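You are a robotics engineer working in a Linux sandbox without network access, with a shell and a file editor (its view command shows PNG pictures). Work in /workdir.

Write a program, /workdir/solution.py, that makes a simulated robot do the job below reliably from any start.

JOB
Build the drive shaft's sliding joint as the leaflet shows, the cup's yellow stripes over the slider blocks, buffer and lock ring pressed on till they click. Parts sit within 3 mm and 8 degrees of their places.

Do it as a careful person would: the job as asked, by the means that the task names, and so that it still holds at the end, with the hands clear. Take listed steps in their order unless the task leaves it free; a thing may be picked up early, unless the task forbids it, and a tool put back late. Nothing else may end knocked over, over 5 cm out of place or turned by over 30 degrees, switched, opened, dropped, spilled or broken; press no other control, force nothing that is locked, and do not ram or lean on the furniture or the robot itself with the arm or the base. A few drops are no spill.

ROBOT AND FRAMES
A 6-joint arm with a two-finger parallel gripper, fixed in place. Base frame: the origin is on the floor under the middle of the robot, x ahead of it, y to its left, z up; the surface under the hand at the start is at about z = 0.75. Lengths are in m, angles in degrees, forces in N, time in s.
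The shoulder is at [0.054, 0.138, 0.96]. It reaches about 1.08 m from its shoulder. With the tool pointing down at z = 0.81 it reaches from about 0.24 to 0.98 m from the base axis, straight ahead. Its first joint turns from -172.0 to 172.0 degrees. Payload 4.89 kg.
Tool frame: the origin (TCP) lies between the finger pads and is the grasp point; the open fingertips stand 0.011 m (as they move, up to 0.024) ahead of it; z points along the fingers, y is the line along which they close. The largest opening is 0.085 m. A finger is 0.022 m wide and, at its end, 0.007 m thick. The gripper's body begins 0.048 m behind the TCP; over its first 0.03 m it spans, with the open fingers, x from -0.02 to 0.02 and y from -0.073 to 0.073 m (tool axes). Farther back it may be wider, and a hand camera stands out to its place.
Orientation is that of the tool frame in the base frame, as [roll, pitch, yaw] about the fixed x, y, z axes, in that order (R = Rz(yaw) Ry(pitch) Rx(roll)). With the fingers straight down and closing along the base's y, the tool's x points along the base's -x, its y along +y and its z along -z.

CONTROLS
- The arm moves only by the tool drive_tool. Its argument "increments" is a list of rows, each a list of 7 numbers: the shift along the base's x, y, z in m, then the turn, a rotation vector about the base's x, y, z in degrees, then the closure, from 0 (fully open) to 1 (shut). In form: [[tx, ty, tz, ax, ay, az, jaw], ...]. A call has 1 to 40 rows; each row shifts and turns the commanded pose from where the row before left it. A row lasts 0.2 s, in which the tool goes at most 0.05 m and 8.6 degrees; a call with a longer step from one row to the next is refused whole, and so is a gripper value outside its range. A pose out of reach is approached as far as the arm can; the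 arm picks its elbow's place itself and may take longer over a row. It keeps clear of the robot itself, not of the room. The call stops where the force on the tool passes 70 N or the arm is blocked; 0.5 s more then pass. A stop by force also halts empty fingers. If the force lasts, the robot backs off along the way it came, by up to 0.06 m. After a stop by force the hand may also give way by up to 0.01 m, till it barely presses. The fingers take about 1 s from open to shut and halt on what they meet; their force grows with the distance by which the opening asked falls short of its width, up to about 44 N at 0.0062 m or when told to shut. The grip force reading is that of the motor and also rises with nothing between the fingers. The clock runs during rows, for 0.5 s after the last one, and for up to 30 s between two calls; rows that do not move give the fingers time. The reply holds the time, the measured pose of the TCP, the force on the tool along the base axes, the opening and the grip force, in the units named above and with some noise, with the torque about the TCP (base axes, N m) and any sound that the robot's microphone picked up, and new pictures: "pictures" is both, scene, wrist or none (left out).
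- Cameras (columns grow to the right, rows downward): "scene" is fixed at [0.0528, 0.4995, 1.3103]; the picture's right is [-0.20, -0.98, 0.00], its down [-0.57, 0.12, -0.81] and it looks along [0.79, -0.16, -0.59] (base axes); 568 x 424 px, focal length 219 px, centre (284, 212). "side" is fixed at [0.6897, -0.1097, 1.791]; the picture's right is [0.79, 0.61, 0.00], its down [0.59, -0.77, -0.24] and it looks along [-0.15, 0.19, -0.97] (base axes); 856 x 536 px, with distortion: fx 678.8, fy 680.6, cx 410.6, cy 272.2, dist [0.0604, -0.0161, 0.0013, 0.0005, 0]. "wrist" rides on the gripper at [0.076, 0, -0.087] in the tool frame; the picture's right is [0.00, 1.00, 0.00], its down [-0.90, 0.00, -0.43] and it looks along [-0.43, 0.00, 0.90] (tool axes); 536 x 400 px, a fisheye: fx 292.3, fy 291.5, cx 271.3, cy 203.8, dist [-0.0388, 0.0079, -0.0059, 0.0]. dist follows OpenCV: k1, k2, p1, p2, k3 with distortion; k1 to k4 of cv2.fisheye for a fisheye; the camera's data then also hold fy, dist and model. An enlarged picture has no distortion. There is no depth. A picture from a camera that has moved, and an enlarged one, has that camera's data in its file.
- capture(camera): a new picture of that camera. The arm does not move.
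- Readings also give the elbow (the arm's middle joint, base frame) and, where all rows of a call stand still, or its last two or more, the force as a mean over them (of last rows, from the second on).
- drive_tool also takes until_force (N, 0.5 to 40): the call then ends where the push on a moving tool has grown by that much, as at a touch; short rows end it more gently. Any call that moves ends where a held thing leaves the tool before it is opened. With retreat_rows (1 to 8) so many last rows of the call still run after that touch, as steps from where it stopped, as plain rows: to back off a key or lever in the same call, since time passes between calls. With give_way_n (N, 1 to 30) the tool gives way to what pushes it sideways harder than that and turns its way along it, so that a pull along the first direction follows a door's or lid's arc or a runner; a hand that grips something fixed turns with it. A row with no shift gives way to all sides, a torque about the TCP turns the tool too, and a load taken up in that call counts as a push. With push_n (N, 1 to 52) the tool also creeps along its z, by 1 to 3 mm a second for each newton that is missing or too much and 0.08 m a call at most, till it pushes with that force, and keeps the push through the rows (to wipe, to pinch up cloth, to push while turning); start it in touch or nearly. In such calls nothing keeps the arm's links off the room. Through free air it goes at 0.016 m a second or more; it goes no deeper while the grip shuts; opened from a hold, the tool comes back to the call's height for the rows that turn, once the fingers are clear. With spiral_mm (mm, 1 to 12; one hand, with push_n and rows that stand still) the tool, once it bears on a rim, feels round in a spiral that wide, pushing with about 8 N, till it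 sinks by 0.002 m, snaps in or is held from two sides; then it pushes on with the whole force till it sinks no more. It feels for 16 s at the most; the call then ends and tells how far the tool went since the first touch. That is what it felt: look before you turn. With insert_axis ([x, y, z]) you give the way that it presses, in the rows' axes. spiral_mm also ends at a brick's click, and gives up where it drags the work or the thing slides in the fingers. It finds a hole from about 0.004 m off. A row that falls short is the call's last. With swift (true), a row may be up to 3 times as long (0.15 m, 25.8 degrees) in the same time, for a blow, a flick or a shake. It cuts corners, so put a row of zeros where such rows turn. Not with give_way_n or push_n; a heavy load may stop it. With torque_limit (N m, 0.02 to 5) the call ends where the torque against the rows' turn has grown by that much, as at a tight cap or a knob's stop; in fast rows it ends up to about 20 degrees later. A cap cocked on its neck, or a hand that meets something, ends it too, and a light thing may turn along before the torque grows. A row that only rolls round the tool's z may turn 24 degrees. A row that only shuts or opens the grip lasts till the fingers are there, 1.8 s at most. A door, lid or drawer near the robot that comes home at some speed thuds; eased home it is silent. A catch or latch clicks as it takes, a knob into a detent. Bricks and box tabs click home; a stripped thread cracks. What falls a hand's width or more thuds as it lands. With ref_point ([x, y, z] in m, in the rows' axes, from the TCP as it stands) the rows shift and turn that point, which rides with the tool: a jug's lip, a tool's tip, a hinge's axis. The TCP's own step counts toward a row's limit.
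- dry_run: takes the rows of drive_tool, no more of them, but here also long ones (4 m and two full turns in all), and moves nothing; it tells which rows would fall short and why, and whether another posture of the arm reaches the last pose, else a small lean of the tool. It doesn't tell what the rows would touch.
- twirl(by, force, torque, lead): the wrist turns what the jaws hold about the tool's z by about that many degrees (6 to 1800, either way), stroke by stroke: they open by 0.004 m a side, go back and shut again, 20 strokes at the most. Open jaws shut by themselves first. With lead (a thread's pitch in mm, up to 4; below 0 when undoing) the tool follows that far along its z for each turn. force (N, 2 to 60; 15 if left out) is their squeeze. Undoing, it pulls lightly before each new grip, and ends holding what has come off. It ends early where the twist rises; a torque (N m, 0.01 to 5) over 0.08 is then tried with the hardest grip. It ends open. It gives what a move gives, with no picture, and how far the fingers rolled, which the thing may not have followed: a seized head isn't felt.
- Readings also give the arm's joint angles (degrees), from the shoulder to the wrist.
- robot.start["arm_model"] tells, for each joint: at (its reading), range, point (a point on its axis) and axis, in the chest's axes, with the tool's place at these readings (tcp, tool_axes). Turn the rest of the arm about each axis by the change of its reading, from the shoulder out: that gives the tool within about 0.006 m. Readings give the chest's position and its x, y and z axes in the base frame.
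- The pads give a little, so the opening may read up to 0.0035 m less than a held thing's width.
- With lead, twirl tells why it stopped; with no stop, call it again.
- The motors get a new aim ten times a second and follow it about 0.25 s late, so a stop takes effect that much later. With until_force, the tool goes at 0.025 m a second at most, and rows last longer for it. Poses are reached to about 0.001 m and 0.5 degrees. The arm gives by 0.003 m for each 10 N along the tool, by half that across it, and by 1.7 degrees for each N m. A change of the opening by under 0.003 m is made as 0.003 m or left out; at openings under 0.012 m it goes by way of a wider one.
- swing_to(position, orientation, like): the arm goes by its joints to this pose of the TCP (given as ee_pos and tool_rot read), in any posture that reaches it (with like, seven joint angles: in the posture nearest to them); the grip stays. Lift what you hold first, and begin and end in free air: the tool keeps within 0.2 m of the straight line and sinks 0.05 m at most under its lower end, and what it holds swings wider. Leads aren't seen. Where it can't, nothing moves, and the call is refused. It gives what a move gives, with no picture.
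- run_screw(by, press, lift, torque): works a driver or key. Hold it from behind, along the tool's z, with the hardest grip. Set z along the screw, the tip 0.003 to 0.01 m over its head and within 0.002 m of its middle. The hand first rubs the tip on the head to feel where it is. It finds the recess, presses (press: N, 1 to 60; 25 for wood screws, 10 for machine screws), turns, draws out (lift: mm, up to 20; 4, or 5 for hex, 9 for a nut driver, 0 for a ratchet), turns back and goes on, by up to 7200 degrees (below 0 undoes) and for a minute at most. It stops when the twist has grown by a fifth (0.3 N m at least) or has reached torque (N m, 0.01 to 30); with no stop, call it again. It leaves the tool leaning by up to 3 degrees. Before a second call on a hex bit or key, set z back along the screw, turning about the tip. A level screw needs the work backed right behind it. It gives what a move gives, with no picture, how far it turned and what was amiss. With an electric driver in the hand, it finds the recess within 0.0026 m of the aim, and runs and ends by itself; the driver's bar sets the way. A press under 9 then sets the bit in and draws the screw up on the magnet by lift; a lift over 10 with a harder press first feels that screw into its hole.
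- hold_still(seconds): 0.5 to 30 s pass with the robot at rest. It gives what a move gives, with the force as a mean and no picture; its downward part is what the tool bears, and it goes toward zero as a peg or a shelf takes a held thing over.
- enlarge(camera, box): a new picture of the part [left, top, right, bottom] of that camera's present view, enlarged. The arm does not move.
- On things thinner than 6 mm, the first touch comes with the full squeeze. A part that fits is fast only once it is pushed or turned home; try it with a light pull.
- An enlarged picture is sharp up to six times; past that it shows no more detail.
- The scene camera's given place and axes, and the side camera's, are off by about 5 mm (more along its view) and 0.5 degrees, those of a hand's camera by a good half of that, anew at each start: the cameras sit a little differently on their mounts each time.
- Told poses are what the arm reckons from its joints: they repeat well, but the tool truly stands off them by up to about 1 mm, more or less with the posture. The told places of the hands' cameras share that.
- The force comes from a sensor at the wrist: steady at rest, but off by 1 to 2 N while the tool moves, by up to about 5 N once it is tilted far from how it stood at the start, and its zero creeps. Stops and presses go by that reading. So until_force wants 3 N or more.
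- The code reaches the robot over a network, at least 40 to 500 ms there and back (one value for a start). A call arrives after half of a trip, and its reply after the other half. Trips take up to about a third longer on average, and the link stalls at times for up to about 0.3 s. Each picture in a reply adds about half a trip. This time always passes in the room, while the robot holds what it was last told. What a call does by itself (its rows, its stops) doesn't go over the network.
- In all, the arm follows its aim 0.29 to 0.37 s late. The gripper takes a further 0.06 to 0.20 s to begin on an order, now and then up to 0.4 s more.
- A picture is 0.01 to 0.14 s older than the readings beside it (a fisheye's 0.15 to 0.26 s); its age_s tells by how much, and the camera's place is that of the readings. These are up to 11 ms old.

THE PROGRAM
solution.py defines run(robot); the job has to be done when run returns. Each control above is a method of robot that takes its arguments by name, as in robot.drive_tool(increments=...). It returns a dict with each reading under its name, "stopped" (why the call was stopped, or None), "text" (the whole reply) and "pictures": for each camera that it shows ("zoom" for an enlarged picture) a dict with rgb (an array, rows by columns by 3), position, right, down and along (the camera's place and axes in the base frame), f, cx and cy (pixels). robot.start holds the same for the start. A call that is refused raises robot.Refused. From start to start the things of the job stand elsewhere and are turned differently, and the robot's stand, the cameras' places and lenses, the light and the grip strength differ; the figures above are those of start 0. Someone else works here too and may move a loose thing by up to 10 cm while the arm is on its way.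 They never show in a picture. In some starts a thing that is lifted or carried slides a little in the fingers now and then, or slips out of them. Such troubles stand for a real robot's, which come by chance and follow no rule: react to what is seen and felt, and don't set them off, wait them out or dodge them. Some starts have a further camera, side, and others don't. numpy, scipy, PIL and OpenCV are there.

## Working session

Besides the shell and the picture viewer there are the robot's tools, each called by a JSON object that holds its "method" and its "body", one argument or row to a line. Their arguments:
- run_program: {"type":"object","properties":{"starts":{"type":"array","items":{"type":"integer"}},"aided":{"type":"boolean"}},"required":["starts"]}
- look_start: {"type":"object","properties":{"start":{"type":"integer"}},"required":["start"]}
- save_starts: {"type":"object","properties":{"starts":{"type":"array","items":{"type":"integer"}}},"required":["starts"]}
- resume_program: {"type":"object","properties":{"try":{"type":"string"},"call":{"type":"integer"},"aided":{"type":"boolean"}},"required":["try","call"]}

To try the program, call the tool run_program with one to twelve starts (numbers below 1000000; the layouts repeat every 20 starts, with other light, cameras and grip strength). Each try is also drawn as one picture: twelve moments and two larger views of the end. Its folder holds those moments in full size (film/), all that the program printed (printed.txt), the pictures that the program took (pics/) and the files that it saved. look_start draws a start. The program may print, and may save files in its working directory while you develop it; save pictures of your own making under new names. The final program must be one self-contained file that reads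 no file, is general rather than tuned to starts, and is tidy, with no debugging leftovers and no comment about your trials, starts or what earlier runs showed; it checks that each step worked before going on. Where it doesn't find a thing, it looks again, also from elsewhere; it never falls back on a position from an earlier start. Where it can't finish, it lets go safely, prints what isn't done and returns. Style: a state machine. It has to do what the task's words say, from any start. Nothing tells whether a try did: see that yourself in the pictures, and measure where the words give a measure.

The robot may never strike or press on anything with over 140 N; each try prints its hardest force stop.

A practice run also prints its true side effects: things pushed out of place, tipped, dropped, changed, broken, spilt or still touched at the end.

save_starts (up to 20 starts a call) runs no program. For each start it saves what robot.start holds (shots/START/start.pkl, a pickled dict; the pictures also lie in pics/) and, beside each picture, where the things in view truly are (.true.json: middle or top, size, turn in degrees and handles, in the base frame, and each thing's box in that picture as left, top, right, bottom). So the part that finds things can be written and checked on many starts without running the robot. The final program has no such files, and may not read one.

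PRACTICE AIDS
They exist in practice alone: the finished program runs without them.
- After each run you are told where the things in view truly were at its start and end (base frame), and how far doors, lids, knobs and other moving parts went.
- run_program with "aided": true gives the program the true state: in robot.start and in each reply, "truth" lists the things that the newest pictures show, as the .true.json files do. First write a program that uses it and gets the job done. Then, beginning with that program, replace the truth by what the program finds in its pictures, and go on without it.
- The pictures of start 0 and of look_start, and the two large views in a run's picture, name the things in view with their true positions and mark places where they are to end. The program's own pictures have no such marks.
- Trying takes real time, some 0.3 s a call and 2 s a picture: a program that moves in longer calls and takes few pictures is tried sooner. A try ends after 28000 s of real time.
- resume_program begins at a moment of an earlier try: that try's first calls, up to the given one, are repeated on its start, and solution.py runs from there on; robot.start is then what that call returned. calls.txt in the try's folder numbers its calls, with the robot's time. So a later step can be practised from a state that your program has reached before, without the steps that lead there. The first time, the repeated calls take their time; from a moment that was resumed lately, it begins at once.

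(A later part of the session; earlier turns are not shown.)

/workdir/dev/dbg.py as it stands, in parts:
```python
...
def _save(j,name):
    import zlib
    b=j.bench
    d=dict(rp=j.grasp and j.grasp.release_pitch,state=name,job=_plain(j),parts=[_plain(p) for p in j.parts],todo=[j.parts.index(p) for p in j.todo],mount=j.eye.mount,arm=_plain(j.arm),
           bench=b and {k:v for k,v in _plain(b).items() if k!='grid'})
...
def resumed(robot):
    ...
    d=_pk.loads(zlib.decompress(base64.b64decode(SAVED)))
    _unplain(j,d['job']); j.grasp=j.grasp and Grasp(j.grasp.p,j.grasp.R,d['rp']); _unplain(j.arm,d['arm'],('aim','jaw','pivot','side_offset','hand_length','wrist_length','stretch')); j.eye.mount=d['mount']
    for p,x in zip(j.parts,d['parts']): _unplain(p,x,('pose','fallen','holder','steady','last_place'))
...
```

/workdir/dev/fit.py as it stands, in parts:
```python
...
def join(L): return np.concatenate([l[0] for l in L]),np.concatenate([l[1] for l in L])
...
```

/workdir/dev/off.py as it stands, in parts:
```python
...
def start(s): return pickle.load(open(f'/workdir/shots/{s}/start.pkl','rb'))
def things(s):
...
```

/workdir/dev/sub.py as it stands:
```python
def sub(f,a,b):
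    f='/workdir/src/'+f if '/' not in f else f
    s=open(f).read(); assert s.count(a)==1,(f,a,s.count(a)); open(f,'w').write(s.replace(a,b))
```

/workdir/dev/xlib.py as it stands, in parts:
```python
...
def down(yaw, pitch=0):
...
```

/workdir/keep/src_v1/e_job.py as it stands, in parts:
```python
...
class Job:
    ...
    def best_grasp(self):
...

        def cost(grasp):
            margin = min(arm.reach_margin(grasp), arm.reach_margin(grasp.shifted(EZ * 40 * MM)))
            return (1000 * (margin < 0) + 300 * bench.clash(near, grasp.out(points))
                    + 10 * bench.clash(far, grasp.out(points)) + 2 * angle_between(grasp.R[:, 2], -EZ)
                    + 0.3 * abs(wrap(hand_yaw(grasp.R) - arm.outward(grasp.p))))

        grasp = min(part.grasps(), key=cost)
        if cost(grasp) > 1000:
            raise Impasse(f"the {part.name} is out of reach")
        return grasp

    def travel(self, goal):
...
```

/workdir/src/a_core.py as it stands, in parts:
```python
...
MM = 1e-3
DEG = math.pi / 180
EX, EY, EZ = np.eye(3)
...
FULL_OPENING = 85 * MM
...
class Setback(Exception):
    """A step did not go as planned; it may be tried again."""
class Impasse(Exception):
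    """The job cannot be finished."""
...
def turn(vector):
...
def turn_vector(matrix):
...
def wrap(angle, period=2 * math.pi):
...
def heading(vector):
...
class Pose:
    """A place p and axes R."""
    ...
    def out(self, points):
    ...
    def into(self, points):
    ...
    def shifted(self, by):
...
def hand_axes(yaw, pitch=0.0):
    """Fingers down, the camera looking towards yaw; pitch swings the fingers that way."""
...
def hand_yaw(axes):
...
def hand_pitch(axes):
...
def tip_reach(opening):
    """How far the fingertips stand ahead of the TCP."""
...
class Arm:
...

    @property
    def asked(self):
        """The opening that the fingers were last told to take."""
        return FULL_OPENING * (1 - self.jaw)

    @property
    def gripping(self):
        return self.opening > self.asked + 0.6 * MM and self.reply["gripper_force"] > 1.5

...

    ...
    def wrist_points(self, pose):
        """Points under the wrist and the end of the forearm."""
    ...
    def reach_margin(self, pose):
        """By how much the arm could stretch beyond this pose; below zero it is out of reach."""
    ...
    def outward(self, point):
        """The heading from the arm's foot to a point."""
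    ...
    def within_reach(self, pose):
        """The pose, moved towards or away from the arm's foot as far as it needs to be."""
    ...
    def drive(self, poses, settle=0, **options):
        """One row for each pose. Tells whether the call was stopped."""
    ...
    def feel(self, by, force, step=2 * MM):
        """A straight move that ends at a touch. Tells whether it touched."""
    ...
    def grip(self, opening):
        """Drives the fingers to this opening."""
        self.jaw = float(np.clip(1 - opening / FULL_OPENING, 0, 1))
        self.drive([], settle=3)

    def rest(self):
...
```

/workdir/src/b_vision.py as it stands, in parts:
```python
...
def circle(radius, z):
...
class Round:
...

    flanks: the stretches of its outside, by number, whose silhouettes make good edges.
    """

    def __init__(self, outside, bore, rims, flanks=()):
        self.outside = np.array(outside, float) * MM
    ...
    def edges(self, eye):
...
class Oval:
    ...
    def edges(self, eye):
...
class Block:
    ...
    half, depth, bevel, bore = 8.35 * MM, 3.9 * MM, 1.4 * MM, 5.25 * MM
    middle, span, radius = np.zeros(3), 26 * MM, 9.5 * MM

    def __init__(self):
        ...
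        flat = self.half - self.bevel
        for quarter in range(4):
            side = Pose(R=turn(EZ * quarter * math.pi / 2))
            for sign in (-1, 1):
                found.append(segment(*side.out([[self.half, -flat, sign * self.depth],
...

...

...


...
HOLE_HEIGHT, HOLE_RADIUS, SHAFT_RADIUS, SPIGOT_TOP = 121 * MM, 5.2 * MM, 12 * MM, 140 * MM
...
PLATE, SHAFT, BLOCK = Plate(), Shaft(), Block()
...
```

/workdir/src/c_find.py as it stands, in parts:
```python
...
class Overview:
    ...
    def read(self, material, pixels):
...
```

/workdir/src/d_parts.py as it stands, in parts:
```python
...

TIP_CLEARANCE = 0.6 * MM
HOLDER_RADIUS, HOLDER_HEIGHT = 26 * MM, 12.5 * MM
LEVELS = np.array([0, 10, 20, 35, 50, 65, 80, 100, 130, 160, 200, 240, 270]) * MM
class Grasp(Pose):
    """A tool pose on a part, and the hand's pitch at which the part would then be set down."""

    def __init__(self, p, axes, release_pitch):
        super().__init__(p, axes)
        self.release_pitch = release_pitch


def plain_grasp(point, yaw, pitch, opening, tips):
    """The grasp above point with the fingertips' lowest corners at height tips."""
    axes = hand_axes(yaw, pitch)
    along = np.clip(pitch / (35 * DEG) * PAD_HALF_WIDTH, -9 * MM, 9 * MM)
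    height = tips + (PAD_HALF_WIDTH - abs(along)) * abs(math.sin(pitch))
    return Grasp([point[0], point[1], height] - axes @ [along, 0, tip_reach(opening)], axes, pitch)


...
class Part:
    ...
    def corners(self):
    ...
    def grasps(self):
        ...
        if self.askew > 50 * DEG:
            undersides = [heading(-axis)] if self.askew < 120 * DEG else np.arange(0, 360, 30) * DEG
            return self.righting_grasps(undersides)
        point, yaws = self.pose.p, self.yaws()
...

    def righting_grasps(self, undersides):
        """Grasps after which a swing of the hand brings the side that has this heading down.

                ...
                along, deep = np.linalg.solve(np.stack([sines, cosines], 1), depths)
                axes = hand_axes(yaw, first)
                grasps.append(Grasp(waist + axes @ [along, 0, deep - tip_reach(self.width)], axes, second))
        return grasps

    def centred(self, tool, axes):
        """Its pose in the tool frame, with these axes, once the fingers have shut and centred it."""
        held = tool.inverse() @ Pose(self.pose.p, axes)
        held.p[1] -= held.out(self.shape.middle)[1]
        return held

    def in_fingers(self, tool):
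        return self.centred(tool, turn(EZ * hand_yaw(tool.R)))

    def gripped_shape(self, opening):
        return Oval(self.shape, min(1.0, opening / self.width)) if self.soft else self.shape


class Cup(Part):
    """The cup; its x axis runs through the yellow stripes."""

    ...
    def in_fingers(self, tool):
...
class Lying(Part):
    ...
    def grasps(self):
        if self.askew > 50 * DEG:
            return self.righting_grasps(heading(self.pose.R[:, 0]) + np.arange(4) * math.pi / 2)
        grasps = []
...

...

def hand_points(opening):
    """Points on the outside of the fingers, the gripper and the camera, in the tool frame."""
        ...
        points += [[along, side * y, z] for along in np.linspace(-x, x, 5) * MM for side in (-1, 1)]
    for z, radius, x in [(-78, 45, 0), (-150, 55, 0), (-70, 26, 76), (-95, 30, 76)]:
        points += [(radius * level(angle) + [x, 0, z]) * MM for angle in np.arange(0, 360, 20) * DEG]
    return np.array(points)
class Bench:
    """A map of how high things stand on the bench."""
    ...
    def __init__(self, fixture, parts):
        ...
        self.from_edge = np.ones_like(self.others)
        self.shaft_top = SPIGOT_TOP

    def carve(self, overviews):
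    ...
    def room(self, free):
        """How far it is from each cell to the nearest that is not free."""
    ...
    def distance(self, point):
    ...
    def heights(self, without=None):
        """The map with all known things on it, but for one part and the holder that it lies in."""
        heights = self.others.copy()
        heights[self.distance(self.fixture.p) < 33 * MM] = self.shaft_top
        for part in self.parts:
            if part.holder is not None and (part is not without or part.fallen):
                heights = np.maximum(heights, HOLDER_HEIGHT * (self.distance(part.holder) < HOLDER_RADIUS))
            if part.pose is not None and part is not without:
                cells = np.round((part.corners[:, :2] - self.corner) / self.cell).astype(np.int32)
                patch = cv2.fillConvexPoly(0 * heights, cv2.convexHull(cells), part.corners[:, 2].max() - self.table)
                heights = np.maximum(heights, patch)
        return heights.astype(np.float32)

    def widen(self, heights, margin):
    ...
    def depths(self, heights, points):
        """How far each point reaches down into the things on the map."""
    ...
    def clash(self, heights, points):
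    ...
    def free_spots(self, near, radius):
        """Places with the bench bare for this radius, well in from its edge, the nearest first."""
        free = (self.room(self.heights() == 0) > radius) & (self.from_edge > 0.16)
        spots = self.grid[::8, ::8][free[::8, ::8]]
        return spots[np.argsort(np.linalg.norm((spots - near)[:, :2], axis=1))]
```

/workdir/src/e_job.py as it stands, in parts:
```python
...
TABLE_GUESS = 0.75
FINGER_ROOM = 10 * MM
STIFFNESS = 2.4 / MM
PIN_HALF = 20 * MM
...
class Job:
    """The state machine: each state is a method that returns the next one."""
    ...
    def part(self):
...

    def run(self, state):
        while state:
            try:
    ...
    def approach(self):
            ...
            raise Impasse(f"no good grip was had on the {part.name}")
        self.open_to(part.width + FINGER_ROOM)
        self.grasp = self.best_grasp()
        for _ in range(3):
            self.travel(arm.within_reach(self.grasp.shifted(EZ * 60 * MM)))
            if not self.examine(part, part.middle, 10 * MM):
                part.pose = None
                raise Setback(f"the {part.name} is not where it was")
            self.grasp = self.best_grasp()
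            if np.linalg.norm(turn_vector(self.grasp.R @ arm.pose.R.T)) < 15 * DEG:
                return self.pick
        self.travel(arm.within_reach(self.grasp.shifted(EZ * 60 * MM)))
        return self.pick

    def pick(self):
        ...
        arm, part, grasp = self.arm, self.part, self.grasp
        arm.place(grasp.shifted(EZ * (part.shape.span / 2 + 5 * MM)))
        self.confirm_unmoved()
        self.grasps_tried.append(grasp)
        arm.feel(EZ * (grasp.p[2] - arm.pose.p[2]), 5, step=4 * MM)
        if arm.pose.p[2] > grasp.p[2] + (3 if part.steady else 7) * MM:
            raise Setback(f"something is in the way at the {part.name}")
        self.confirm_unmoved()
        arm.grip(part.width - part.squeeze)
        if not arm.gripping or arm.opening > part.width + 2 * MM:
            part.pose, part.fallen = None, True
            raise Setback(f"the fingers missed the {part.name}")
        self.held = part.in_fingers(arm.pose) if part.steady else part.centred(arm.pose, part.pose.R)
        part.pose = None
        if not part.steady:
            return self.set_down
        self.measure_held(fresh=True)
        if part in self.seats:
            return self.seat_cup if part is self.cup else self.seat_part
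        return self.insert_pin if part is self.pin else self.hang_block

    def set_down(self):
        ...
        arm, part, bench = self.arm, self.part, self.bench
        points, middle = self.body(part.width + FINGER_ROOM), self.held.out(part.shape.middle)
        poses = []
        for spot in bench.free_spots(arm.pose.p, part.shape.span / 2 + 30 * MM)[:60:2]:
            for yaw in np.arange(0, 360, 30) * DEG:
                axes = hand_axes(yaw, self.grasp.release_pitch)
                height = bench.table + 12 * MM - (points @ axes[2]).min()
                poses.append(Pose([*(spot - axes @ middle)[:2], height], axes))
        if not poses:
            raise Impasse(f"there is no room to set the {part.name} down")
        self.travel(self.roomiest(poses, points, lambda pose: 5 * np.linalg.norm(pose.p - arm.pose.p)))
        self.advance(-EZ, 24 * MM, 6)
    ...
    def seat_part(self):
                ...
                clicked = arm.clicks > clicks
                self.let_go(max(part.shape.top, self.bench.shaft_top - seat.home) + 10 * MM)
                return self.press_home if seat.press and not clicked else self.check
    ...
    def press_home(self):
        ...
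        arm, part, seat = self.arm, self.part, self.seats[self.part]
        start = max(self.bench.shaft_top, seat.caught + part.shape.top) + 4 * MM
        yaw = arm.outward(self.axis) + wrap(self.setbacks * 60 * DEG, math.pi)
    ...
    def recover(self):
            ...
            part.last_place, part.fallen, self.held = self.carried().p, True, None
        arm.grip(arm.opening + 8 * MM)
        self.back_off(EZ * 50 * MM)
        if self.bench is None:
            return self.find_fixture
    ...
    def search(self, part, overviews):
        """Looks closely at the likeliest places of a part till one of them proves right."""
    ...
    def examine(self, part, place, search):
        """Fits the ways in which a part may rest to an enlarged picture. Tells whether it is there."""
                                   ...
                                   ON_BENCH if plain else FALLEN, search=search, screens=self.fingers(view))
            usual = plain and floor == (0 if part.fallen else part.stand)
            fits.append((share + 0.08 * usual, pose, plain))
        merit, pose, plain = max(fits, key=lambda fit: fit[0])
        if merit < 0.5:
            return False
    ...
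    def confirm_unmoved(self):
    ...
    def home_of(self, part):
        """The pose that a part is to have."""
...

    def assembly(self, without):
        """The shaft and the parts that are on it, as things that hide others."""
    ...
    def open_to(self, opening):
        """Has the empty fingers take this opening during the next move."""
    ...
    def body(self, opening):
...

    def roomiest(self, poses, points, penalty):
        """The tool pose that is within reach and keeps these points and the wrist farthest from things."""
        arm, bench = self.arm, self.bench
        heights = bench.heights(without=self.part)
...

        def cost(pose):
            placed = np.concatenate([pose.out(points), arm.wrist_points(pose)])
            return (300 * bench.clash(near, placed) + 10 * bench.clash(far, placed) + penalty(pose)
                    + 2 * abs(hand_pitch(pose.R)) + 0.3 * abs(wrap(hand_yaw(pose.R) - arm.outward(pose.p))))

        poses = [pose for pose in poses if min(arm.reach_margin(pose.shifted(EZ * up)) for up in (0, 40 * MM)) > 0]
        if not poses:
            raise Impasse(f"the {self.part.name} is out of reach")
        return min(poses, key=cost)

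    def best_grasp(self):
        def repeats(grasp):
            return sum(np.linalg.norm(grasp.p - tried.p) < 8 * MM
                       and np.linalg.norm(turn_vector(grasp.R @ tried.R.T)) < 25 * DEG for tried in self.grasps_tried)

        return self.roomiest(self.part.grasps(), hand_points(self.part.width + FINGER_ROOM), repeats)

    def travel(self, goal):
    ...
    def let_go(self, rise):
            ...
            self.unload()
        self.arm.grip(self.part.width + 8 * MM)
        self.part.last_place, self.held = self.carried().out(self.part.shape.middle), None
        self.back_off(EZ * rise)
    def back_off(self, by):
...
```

View /tmp/m.png

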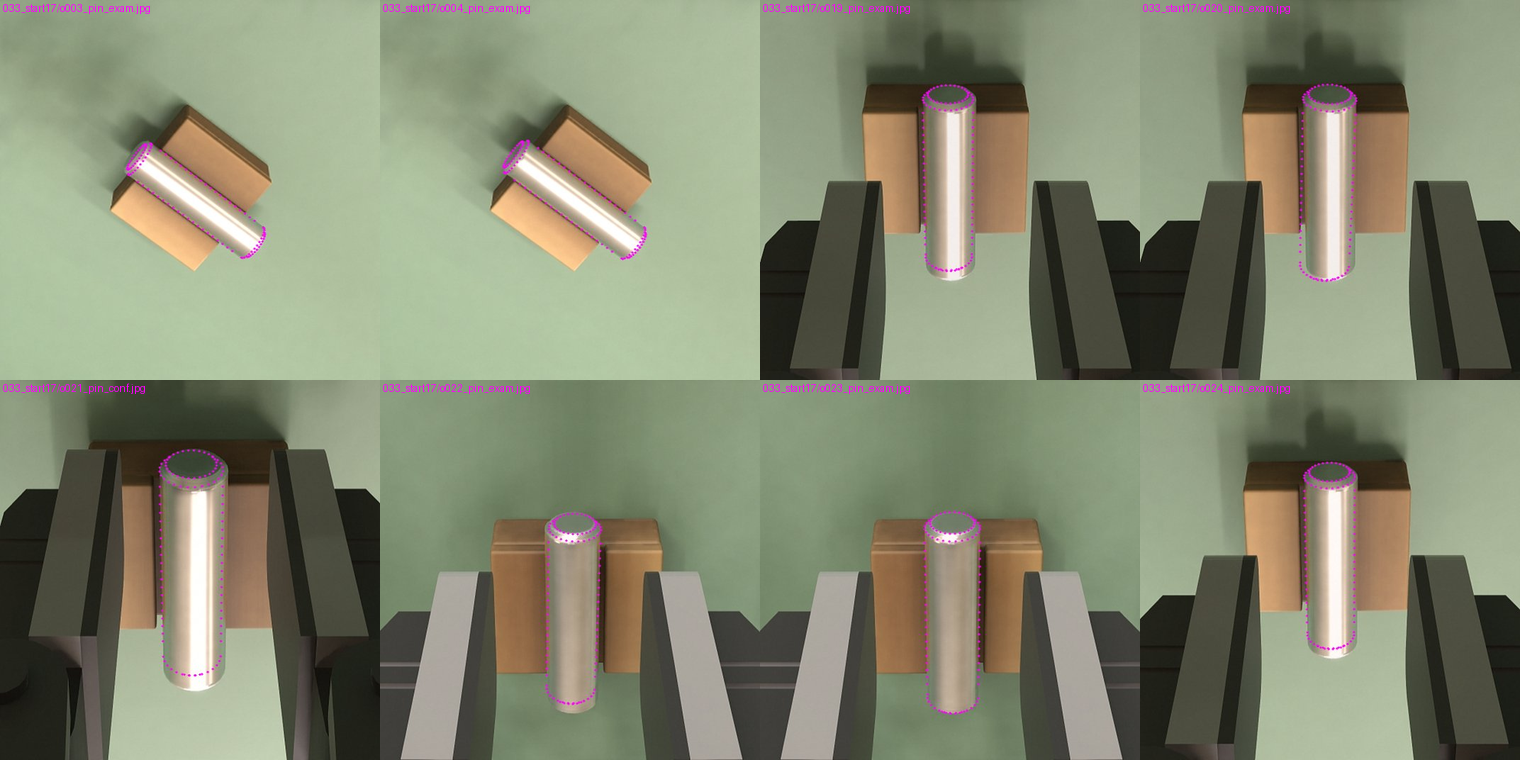

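```bash
cd /workdir && cat dev/sub.py
cat > /tmp/e1.py <<'EOF'
exec(open('/workdir/dev/sub.py').read())
A,B,D,E=['/workdir/src/'+f for f in ('a_core.py','b_vision.py','d_parts.py','e_job.py')]
sub(A,'''        return self.opening > self.asked + 0.6 * MM and self.reply["gripper_force"] > 1.5''',
'''        return self.opening > 3 * MM and self.reply["gripper_force"] > 1.5''')
sub(A,'''        """Drives the fingers to this opening."""
        self.jaw = float(np.clip(1 - opening / FULL_OPENING, 0, 1))
        self.drive([], settle=3)
''','''        """Drives the fingers to this opening, also where a soft part's giving way halts them."""
        self.jaw = float(np.clip(1 - opening / FULL_OPENING, 0, 1))
        if self.drive([], settle=3):
            self.drive([], settle=3)
''')
sub(B,'''    flanks: the stretches of its outside, by number, whose silhouettes make good edges.
    """
''','''    flanks: the stretches of its outside, by number, whose silhouettes make good edges.
    """
    sides = np.arange(0, 360, 15) * DEG
''')
sub(B,'''    middle, span, radius = np.zeros(3), 26 * MM, 9.5 * MM
''','''    middle, span, bottom, top = np.zeros(3), 26 * MM, -depth, depth
    sides = np.arange(0, 360, 90) * DEG
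''')
sub(B,'''        for quarter in range(4):
            side = Pose(R=turn(EZ * quarter * math.pi / 2))
''','''        for angle in self.sides:
            side = Pose(R=turn(EZ * angle))
''')
sub(D,'''    """A tool pose on a part, and the hand's pitch at which the part would then be set down."""

    def __init__(self, p, axes, release_pitch):
        super().__init__(p, axes)
        self.release_pitch = release_pitch


def plain_grasp(point, yaw, pitch, opening, tips):
''','''    """A tool pose on a part that is this wide there, and the hand's pitch at which it would be set down.

    A detour is a grasp that only serves to carry the part to where there is more room.
    """

    def __init__(self, p, axes, width, release_pitch, detour=False):
        super().__init__(p, axes)
        self.width, self.release_pitch, self.detour = width, release_pitch, detour


def plain_grasp(point, yaw, pitch, width, tips, detour=False):
''')
sub(D,'''    return Grasp([point[0], point[1], height] - axes @ [along, 0, tip_reach(opening)], axes, pitch)''',
'''    return Grasp([point[0], point[1], height] - axes @ [along, 0, tip_reach(width)], axes, width, pitch, detour)''')
sub(D,'''                axes = hand_axes(yaw, first)
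                grasps.append(Grasp(waist + axes @ [along, 0, deep - tip_reach(self.width)], axes, second))
        return grasps
''','''                axes = hand_axes(yaw, first)
                place = waist + axes @ [along, 0, deep - tip_reach(self.width)]
                grasps.append(Grasp(place, axes, self.width, second))
        return grasps

    def detours(self):
        """Grasps from any side on which the fingers find a hold, its ends included."""
        axis, waist = self.pose.R[:, 2], self.pose.out(EZ * self.waist)
        length = self.shape.top - self.shape.bottom
        if abs(axis[2]) > 0.99:
            holds = [(waist, heading(self.pose.R[:, 0]) + angle, self.width) for angle in self.shape.sides]
        else:
            holds = [(waist, heading(axis) + angle, self.width) for angle in (0, math.pi)]
        if abs(axis[2]) < 0.1 and length + FINGER_ROOM < FULL_OPENING:
            holds += [(self.middle, heading(axis) + angle, length) for angle in (-math.pi / 2, math.pi / 2)]
        tips = max(self.corners[:, 2].min() + TIP_CLEARANCE, waist[2] - 8 * MM)
        return [plain_grasp(point, yaw, pitch * DEG, width, tips, detour=True)
                for point, yaw, width in holds for pitch in (0, 18, 32)]
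''')
sub(D,'''            return self.righting_grasps(heading(self.pose.R[:, 0]) + np.arange(4) * math.pi / 2)''',
'''            return self.righting_grasps(heading(self.pose.R[:, 0]) + self.shape.sides)''')
sub(D,'''            undersides = [heading(-axis)] if self.askew < 120 * DEG else np.arange(0, 360, 30) * DEG
            return self.righting_grasps(undersides)''','''            return self.righting_grasps([heading(-axis)] if self.askew < 120 * DEG else self.shape.sides)''')
sub(D,'''TIP_CLEARANCE = 0.6 * MM
''','''TIP_CLEARANCE, FINGER_ROOM = 0.6 * MM, 10 * MM
''')
sub(E,'''FINGER_ROOM = 10 * MM
''','')
sub(D,'''def hand_points(opening):''','''@functools.lru_cache(maxsize=32)
def hand_points(opening):''')
sub(D,'''    for z, radius, x in [(-78, 45, 0), (-150, 55, 0), (-70, 26, 76), (-95, 30, 76)]:
''','''    for z, radius, x in [(-70, 26, 76), (-95, 30, 76), *((z, 46, 0) for z in range(-78, -230, -25))]:
''')
sub(E,'''        self.open_to(part.width + FINGER_ROOM)
        self.grasp = self.best_grasp()
        for _ in range(3):
            self.travel(arm.within_reach(self.grasp.shifted(EZ * 60 * MM)))
            if not self.examine(part, part.middle, 10 * MM):
                part.pose = None
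                raise Setback(f"the {part.name} is not where it was")
            self.grasp = self.best_grasp()
            if np.linalg.norm(turn_vector(self.grasp.R @ arm.pose.R.T)) < 15 * DEG:
                return self.pick
        self.travel(arm.within_reach(self.grasp.shifted(EZ * 60 * MM)))
        return self.pick
''','''        self.grasp = self.best_grasp()
        for _ in range(3):
            self.hover()
            if not self.examine(part, part.middle, 10 * MM):
                part.pose = None
                raise Setback(f"the {part.name} is not where it was")
            self.grasp = self.best_grasp()
            if np.linalg.norm(turn_vector(self.grasp.R @ arm.pose.R.T)) < 15 * DEG:
                return self.pick
        self.hover()
        return self.pick
''')
sub(E,'''        arm.place(grasp.shifted(EZ * (part.shape.span / 2 + 5 * MM)))
        self.confirm_unmoved()
        self.grasps_tried.append(grasp)
        arm.feel(EZ * (grasp.p[2] - arm.pose.p[2]), 5, step=4 * MM)
        if arm.pose.p[2] > grasp.p[2] + (3 if part.steady else 7) * MM:
            raise Setback(f"something is in the way at the {part.name}")
        self.confirm_unmoved()
        arm.grip(part.width - part.squeeze)
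        if not arm.gripping or arm.opening > part.width + 2 * MM:
            part.pose, part.fallen = None, True
            raise Setback(f"the fingers missed the {part.name}")
        self.held = part.in_fingers(arm.pose) if part.steady else part.centred(arm.pose, part.pose.R)
        part.pose = None
        if not part.steady:
            return self.set_down
''','''        clear = part.shape.span / 2 + 5 * MM
        arm.place(grasp.shifted(EZ * max(clear, 40 * MM)))
        self.grasps_tried.append(grasp)
        for height in grasp.p[2] + np.array([clear, 0]):
            if arm.pose.p[2] > height + 2 * MM:
                arm.feel(EZ * (height - arm.pose.p[2]), 5, step=4 * MM)
            if arm.pose.p[2] > height + (3 if part.steady else 7) * MM:
                part.pose = None
                raise Setback(f"something is in the way at the {part.name}")
            self.confirm_unmoved()
        arm.grip(grasp.width - part.squeeze)
        if not arm.gripping or arm.opening > grasp.width + 2 * MM:
            part.pose, part.fallen = None, True
            raise Setback(f"the fingers missed the {part.name}")
        ready = part.steady and not grasp.detour
        self.held = part.in_fingers(arm.pose) if ready else part.centred(arm.pose, part.pose.R)
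        part.pose = None
        if not ready:
            return self.set_down
''')
sub(E,'''        points, middle = self.body(part.width + FINGER_ROOM), self.held.out(part.shape.middle)
''','''        width, pitch = self.grasp.width, self.grasp.release_pitch
        points, middle = self.body(width + FINGER_ROOM), self.held.out(part.shape.middle)
''')
sub(E,'''                axes = hand_axes(yaw, self.grasp.release_pitch)
                height = bench.table + 12 * MM - (points @ axes[2]).min()
                poses.append(Pose([*(spot - axes @ middle)[:2], height], axes))
''','''                axes = hand_axes(yaw, pitch)
                height = bench.table + 12 * MM - (points @ axes[2]).min()
                poses.append(Grasp([*(spot - axes @ middle)[:2], height], axes, width, pitch))
''')
sub(E,'''self.roomiest(poses, points, lambda''','''self.roomiest(poses, lambda''')
sub(E,'''        arm.grip(arm.opening + 8 * MM)
        self.back_off(EZ * 50 * MM)
''','''        arm.grip(max(arm.opening, self.grasp.width if self.grasp else 0) + 8 * MM)
        self.back_off(EZ * 50 * MM)
''')
sub(E,'''        self.grasp = self.best_grasp()
        self.open_to(part.width + FINGER_ROOM)
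        self.travel(self.grasp.shifted(EZ * 60 * MM))
        return self.pick
''','''        self.grasp = self.best_grasp()
        self.hover()
        return self.pick
''')
sub(E,'''            usual = plain and floor == (0 if part.fallen else part.stand)
            fits.append((share + 0.08 * usual, pose, plain))
        merit, pose, plain = max(fits, key=lambda fit: fit[0])
''','''            merit = share + 0.08 * (plain and floor == (0 if part.fallen else part.stand))
            as_before = part.pose is not None and np.linalg.norm(pose.out(shape.middle) - part.middle) < 2.5 * MM
            fits.append((merit + 0.15 * as_before, merit, pose, plain))
        _, merit, pose, plain = max(fits, key=lambda fit: fit[0])
''')
sub(E,'''    def roomiest(self, poses, points, penalty):
        """The tool pose that is within reach and keeps these points and the wrist farthest from things."""
''','''    def roomiest(self, grasps, penalty):
        """The grasp that is within reach and keeps hand and wrist farthest from things."""
''')
sub(E,'''        def cost(pose):
            placed = np.concatenate([pose.out(points), arm.wrist_points(pose)])
            return (300 * bench.clash(near, placed) + 10 * bench.clash(far, placed) + penalty(pose)
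                    + 2 * abs(hand_pitch(pose.R)) + 0.3 * abs(wrap(hand_yaw(pose.R) - arm.outward(pose.p))))

        poses = [pose for pose in poses if min(arm.reach_margin(pose.shifted(EZ * up)) for up in (0, 40 * MM)) > 0]
        if not poses:
            raise Impasse(f"the {self.part.name} is out of reach")
        return min(poses, key=cost)
''','''        def cost(grasp):
            points = np.concatenate([grasp.out(self.body(grasp.width + FINGER_ROOM)), arm.wrist_points(grasp)])
            return (300 * bench.clash(near, points) + 10 * bench.clash(far, points) + penalty(grasp)
                    + 2 * abs(hand_pitch(grasp.R)) + 0.3 * abs(wrap(hand_yaw(grasp.R) - arm.outward(grasp.p))))

        grasps = [grasp for grasp in grasps
                  if min(arm.reach_margin(grasp.shifted(EZ * up)) for up in (0, 40 * MM)) > 0]
        if not grasps:
            raise Impasse(f"the {self.part.name} is out of reach")
        return min(grasps, key=cost)
''')
sub(E,'''        def repeats(grasp):
            return sum(np.linalg.norm(grasp.p - tried.p) < 8 * MM
                       and np.linalg.norm(turn_vector(grasp.R @ tried.R.T)) < 25 * DEG for tried in self.grasps_tried)

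        return self.roomiest(self.part.grasps(), hand_points(self.part.width + FINGER_ROOM), repeats)
''','''        """The roomiest grasp; one that has been tried already, or a detour, is less welcome."""
        def penalty(grasp):
            alike = [np.linalg.norm(grasp.p - tried.p) < 8 * MM
                     and np.linalg.norm(turn_vector(grasp.R @ tried.R.T)) < 25 * DEG for tried in self.grasps_tried]
            return 1.5 * sum(alike) + 3.5 * grasp.detour

        return self.roomiest(self.part.grasps() + self.part.detours(), penalty)

    def hover(self):
        self.open_to(self.grasp.width + FINGER_ROOM)
        self.travel(self.arm.within_reach(self.grasp.shifted(EZ * 60 * MM)))
''')
sub(E,'''        self.arm.grip(self.part.width + 8 * MM)
''','''        self.arm.grip(self.grasp.width + 8 * MM)
''')
sub(D,'''        """Places with the bench bare for this radius, well in from its edge, the nearest first."""
        free = (self.room(self.heights() == 0) > radius) & (self.from_edge > 0.16)
''','''        """Places with the bench bare for this radius, away from its edge and tall things, the nearest first."""
        heights = self.heights()
        free = (self.room(heights == 0) > radius) & (self.room(heights < 30 * MM) > 90 * MM) & (self.from_edge > 0.16)
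''')
sub('/workdir/dev/dbg.py','''d=dict(rp=j.grasp and j.grasp.release_pitch,''','''d=dict(rp=j.grasp and j.grasp.release_pitch,gw=j.grasp and j.grasp.width,gd=j.grasp and j.grasp.detour,''')
sub('/workdir/dev/dbg.py','''Grasp(j.grasp.p,j.grasp.R,d['rp'])''','''Grasp(j.grasp.p,j.grasp.R,d.get('gw') or j.parts[d['todo'][0]].width,d['rp'],d.get('gd',False))''')
EOF
python3 /tmp/e1.py && ./build.sh && grep -n "shape.radius\|BLOCK.radius" src/*.py
cat >> dev/off.py <<'EOF'
def job(fn):
    import zlib,re
    class Rb: start=start(int(re.search(r'start(\d+)',fn).group(1))%20); Refused=KeyError
    j=Job(Rb); d=pickle.loads(zlib.decompress(open(fn,'rb').read()))
    def un(o,d,only=None):
        for k,v in d.items():
            if (only is None or k in only): setattr(o,k,Pose(v[1],v[2]) if v[0]=='P' else v[1])
    un(j,d['job']); j.grasp=j.grasp and Grasp(j.grasp.p,j.grasp.R,d.get('gw') or j.parts[d['todo'][0]].width,d['rp'],d.get('gd',False))
    un(j.arm,d['arm'],('aim','pose','jaw','opening','pivot','side_offset','hand_length','wrist_length','stretch')); j.eye.mount=d['mount']
    for p,x in zip(j.parts,d['parts']): un(p,x,('pose','fallen','holder','steady','last_place'))
    j.todo=[j.parts[k] for k in d['todo']]
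    if d['bench']: j.bench=Bench(j.fixture,j.parts); un(j.bench,d['bench'])
    return j
EOF
cat > /tmp/t1.py <<'EOF'
exec(open('/workdir/dev/off.py').read())
for d in sorted(glob.glob('/workdir/runs/03[23]_start*')):
    seen=set(); out=[]
    for fn in sorted(glob.glob(d+'/s*_pick.st')):
        j=job(fn); p=j.part
        key=(p.name,tuple(np.round(p.middle*50)))
        if key in seen: continue
        seen.add(key)
        b=j.bench; h=b.heights(without=p); near,far=b.widen(h,3*MM),b.widen(h,12*MM)
        def c(g):
            pts=np.concatenate([g.out(j.body(g.width+FINGER_ROOM)),j.arm.wrist_points(g)]); return 300*b.clash(near,pts),10*b.clash(far,pts)
        g=j.best_grasp()
        try: f=j.roomiest(p.grasps(),lambda g:0)
        except Impasse: f=g
        if g.detour or sum(c(f))>0.3: out.append('%s%s final(%.1f %.1f p%d) best(%.1f %.1f p%d w%d)'%(p.name,' DETOUR'*g.detour,*c(f),hand_pitch(f.R)/DEG,*c(g),hand_pitch(g.R)/DEG,g.width/MM))
    print(d[-11:],'; '.join(out))
EOF
python3 /tmp/t1.py
```

```text
def sub(f,a,b):
    f='/workdir/src/'+f if '/' not in f else f
    s=open(f).read(); assert s.count(a)==1,(f,a,s.count(a)); open(f,'w').write(s.replace(a,b))
032_start10 
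/032_start7 left slider block DETOUR final(42.0 2.5 p0) best(0.0 0.9 p0 w7)
033_start11 
033_start12 left slider block final(0.0 0.4 p0) best(0.0 0.4 p0 w17)
033_start13 boot DETOUR final(343.1 14.1 p-36) best(0.0 0.5 p0 w59)
033_start14 boot final(0.0 0.8 p29) best(0.0 0.8 p29 w59)
033_start15 boot final(0.0 0.5 p0) best(0.0 0.5 p0 w59); left slider block DETOUR final(155.1 8.4 p0) best(6.0 0.8 p32 w7)
033_start16 right slider block DETOUR final(144.0 7.8 p0) best(0.0 0.2 p0 w7)
033_start17 left slider block DETOUR final(38.4 3.8 p0) best(0.0 0.4 p0 w7); right slider block final(0.0 0.7 p0) best(0.0 0.7 p0 w17)
033_start18 cup final(0.0 0.4 p18) best(0.0 0.4 p18 w52)
033_start19 left slider block final(0.0 0.6 p0) best(0.0 0.6 p0 w17)
/033_start2 left slider block final(0.0 2.0 p0) best(0.0 2.0 p0 w17); right slider block final(0.0 1.3 p0) best(0.0 1.3 p0 w17); bearing final(0.0 1.5 p0) best(0.0 1.5 p0 w42)
/033_start8 
/033_start9 right slider block DETOUR final(6.0 1.3 p0) best(0.0 0.5 p0 w7); buffer DETOUR final(42.7 4.6 p29) best(0.0 1.1 p18 w11)
```

```bash
cd /workdir && cat > /tmp/e2.py <<'EOF'
exec(open('/workdir/dev/sub.py').read())
A,B,D,E=['/workdir/src/'+f for f in ('a_core.py','b_vision.py','d_parts.py','e_job.py')]
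sub(D,'''        self.shaft_top = SPIGOT_TOP
''','')
sub(D,'''        heights = self.others.copy()
        heights[self.distance(self.fixture.p) < 33 * MM] = self.shaft_top
        for part in self.parts:
''','''        heights = np.maximum(self.others, self.relief(self.fixture.out(SHAFT.corners)))
        for part in self.parts:
''')
sub(D,'''                cells = np.round((part.corners[:, :2] - self.corner) / self.cell).astype(np.int32)
                patch = cv2.fillConvexPoly(0 * heights, cv2.convexHull(cells), part.corners[:, 2].max() - self.table)
                heights = np.maximum(heights, patch)
        return heights.astype(np.float32)
''','''                heights = np.maximum(heights, self.relief(part.corners))
        return heights.astype(np.float32)

    def relief(self, corners):
        """The map of one thing, as a stack of slices."""
        heights = np.zeros_like(self.others)
        cells = np.round((corners[:, :2] - self.corner) / self.cell).astype(np.int32)
        slices = np.linspace(corners[:, 2].min(), corners[:, 2].max(), 8)
        for low, high in zip(slices, slices[1:]):
            cv2.fillConvexPoly(heights, cv2.convexHull(cells[corners[:, 2] >= low]), high - self.table)
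        return heights
''')
sub(E,'''self.bench.shaft_top - seat.home''','''self.assembly_top - seat.home''')
sub(E,'''max(self.bench.shaft_top, seat.caught''','''max(self.assembly_top, seat.caught''')
sub(E,'''        if part in self.seats:
            self.bench.shaft_top = max(self.bench.shaft_top, self.seats[part].home + part.shape.top)
''','''        part.pose = self.home_of(part)
''')
sub(E,'''    def run(self, state):
''','''    @property
    def assembly_top(self):
        return max(pose.out(shape.corners)[:, 2].max() for shape, pose in self.assembly()) - self.bench.table

    def run(self, state):
''')
sub(E,'''    def assembly(self, without):''','''    def assembly(self, without=None):''')
sub('/workdir/dev/off.py','''    if d['bench']: j.bench''','''    for p in j.parts:
        if p not in j.todo: p.pose=j.home_of(p)
    if d['bench']: j.bench''')
sub('/workdir/dev/dbg.py','''    if d['bench']: j.bench''','''    for p in j.parts:
        if p not in j.todo: p.pose=j.home_of(p)
    if d['bench']: j.bench''')
EOF
python3 /tmp/e2.py && ./build.sh && python3 /tmp/t1.py
```

```text
032_start10 
/032_start7 left slider block DETOUR final(12.0 1.9 p0) best(0.0 0.5 p0 w7)
033_start11 
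033_start12 
033_start13 boot DETOUR final(343.1 14.1 p-36) best(0.0 0.3 p0 w59)
033_start14 
033_start15 left slider block DETOUR final(155.1 8.4 p0) best(6.0 0.8 p32 w7)
033_start16 right slider block DETOUR final(77.0 6.7 p0) best(0.0 0.0 p0 w7)
033_start17 left slider block DETOUR final(11.2 2.9 p0) best(0.0 0.4 p0 w7); right slider block final(0.0 0.7 p0) best(0.0 0.7 p0 w17)
033_start18 
033_start19 left slider block final(0.0 0.6 p0) best(0.0 0.6 p0 w17)
/033_start2 left slider block final(0.0 2.0 p0) best(0.0 2.0 p0 w17); right slider block final(0.0 0.9 p0) best(0.0 0.9 p0 w17); bearing final(0.0 1.5 p0) best(0.0 1.5 p0 w42)
/033_start8 
/033_start9 right slider block DETOUR final(6.0 1.1 p0) best(0.0 0.5 p0 w7); buffer DETOUR final(42.5 3.8 p29) best(0.0 1.1 p18 w11)
```

```bash
cd /workdir && cat > /tmp/t2.py <<'EOF'
exec(open('/workdir/dev/off.py').read())
ims=[]
for d,name in [('032_start7','left'),('033_start15','left'),('033_start17','left'),('033_start9','right'),('033_start13','boot'),('033_start16','right')]:
    for fn in sorted(glob.glob('/workdir/runs/'+d+'/s*_pick.st')):
        j=job(fn); p=j.part
        if name not in p.name or not j.best_grasp().detour: continue
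        b=j.bench; h=b.heights(without=p); near=b.widen(h,3*MM)
        f=j.roomiest(p.grasps(),lambda g:0)
        loc=j.body(f.width+FINGER_ROOM); pts=np.concatenate([f.out(loc),j.arm.wrist_points(f)]); dep=b.depths(near,pts)
        k=np.where(dep>0)[0]
        print(fn[-28:],'part',j.fixture.into(p.middle)*1000,'used yaw %.0f model yaw %.0f'%(hand_yaw(j.grasp.R)/DEG,hand_yaw(f.R)/DEG),len(k),[(np.round(f.into(pts[i])*1000).tolist(),round(dep[i]*1000)) for i in k[:4]])
        im=cv2.cvtColor(np.clip(np.sqrt(h/.27)*255,0,255).astype(np.uint8),cv2.COLOR_GRAY2BGR); im=cv2.resize(im,None,fx=4,fy=4,interpolation=0)
        for q,dd in zip(pts,dep):
            u=((q[:2]-b.corner)/b.cell+.5)*4; cv2.circle(im,(int(u[0]),int(u[1])),2,(0,0,255) if dd>0 else (0,200,0),-1)
        u=(((p.middle[:2]-b.corner)/b.cell+.5)*4).astype(int); ims.append(im[u[1]-220:u[1]+220,u[0]-220:u[0]+220]); break
cv2.imwrite('/tmp/m.png',np.vstack([np.hstack(ims[:3]),np.hstack(ims[3:6])]))
EOF
python3 /tmp/t2.py
```

```text
runs/032_start7/s128_pick.st part [88.12 18.25  8.5 ] used yaw -25 model yaw -25 5 [([63.0, -23.0, -70.0], 5), ([71.0, -26.0, -70.0], 12), ([81.0, -26.0, -70.0], 12), ([71.0, -30.0, -95.0], 6)]
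uns/033_start15/s115_pick.st part [137.29 124.32   8.36] used yaw 40 model yaw 40 26 [([-20.0, -39.0, -16.0], 231), ([-20.0, -61.0, -31.0], 216), ([-10.0, -62.0, -31.0], 216), ([0.0, -61.0, -31.0], 216)]
uns/033_start17/s132_pick.st part [93.34 93.95  8.3 ] used yaw 29 model yaw 29 4 [([11.0, 20.0, 24.0], 17), ([6.0, 23.0, 12.0], 3), ([11.0, 23.0, 12.0], 5), ([96.0, -17.0, -70.0], 12)]
runs/033_start9/s164_pick.st part [29.1  88.2   8.51] used yaw -38 model yaw -38 1 [([-20.0, -62.0, -31.0], 50)]
uns/033_start13/s093_pick.st part [ 77.85 -77.31  21.71] used yaw 29 model yaw 29 59 [([-11.0, -34.0, 17.0], 2), ([-11.0, -41.0, 17.0], 2), ([-43.0, -16.0, -103.0], 184), ([-35.0, -30.0, -103.0], 179)]
uns/033_start16/s160_pick.st part [101.94 -14.06   8.39] used yaw 21 model yaw 21 18 [([-14.0, -29.0, 4.0], 38), ([-7.0, -29.0, 4.0], 38), ([0.0, -29.0, 4.0], 38), ([7.0, -29.0, 4.0], 38)]
```

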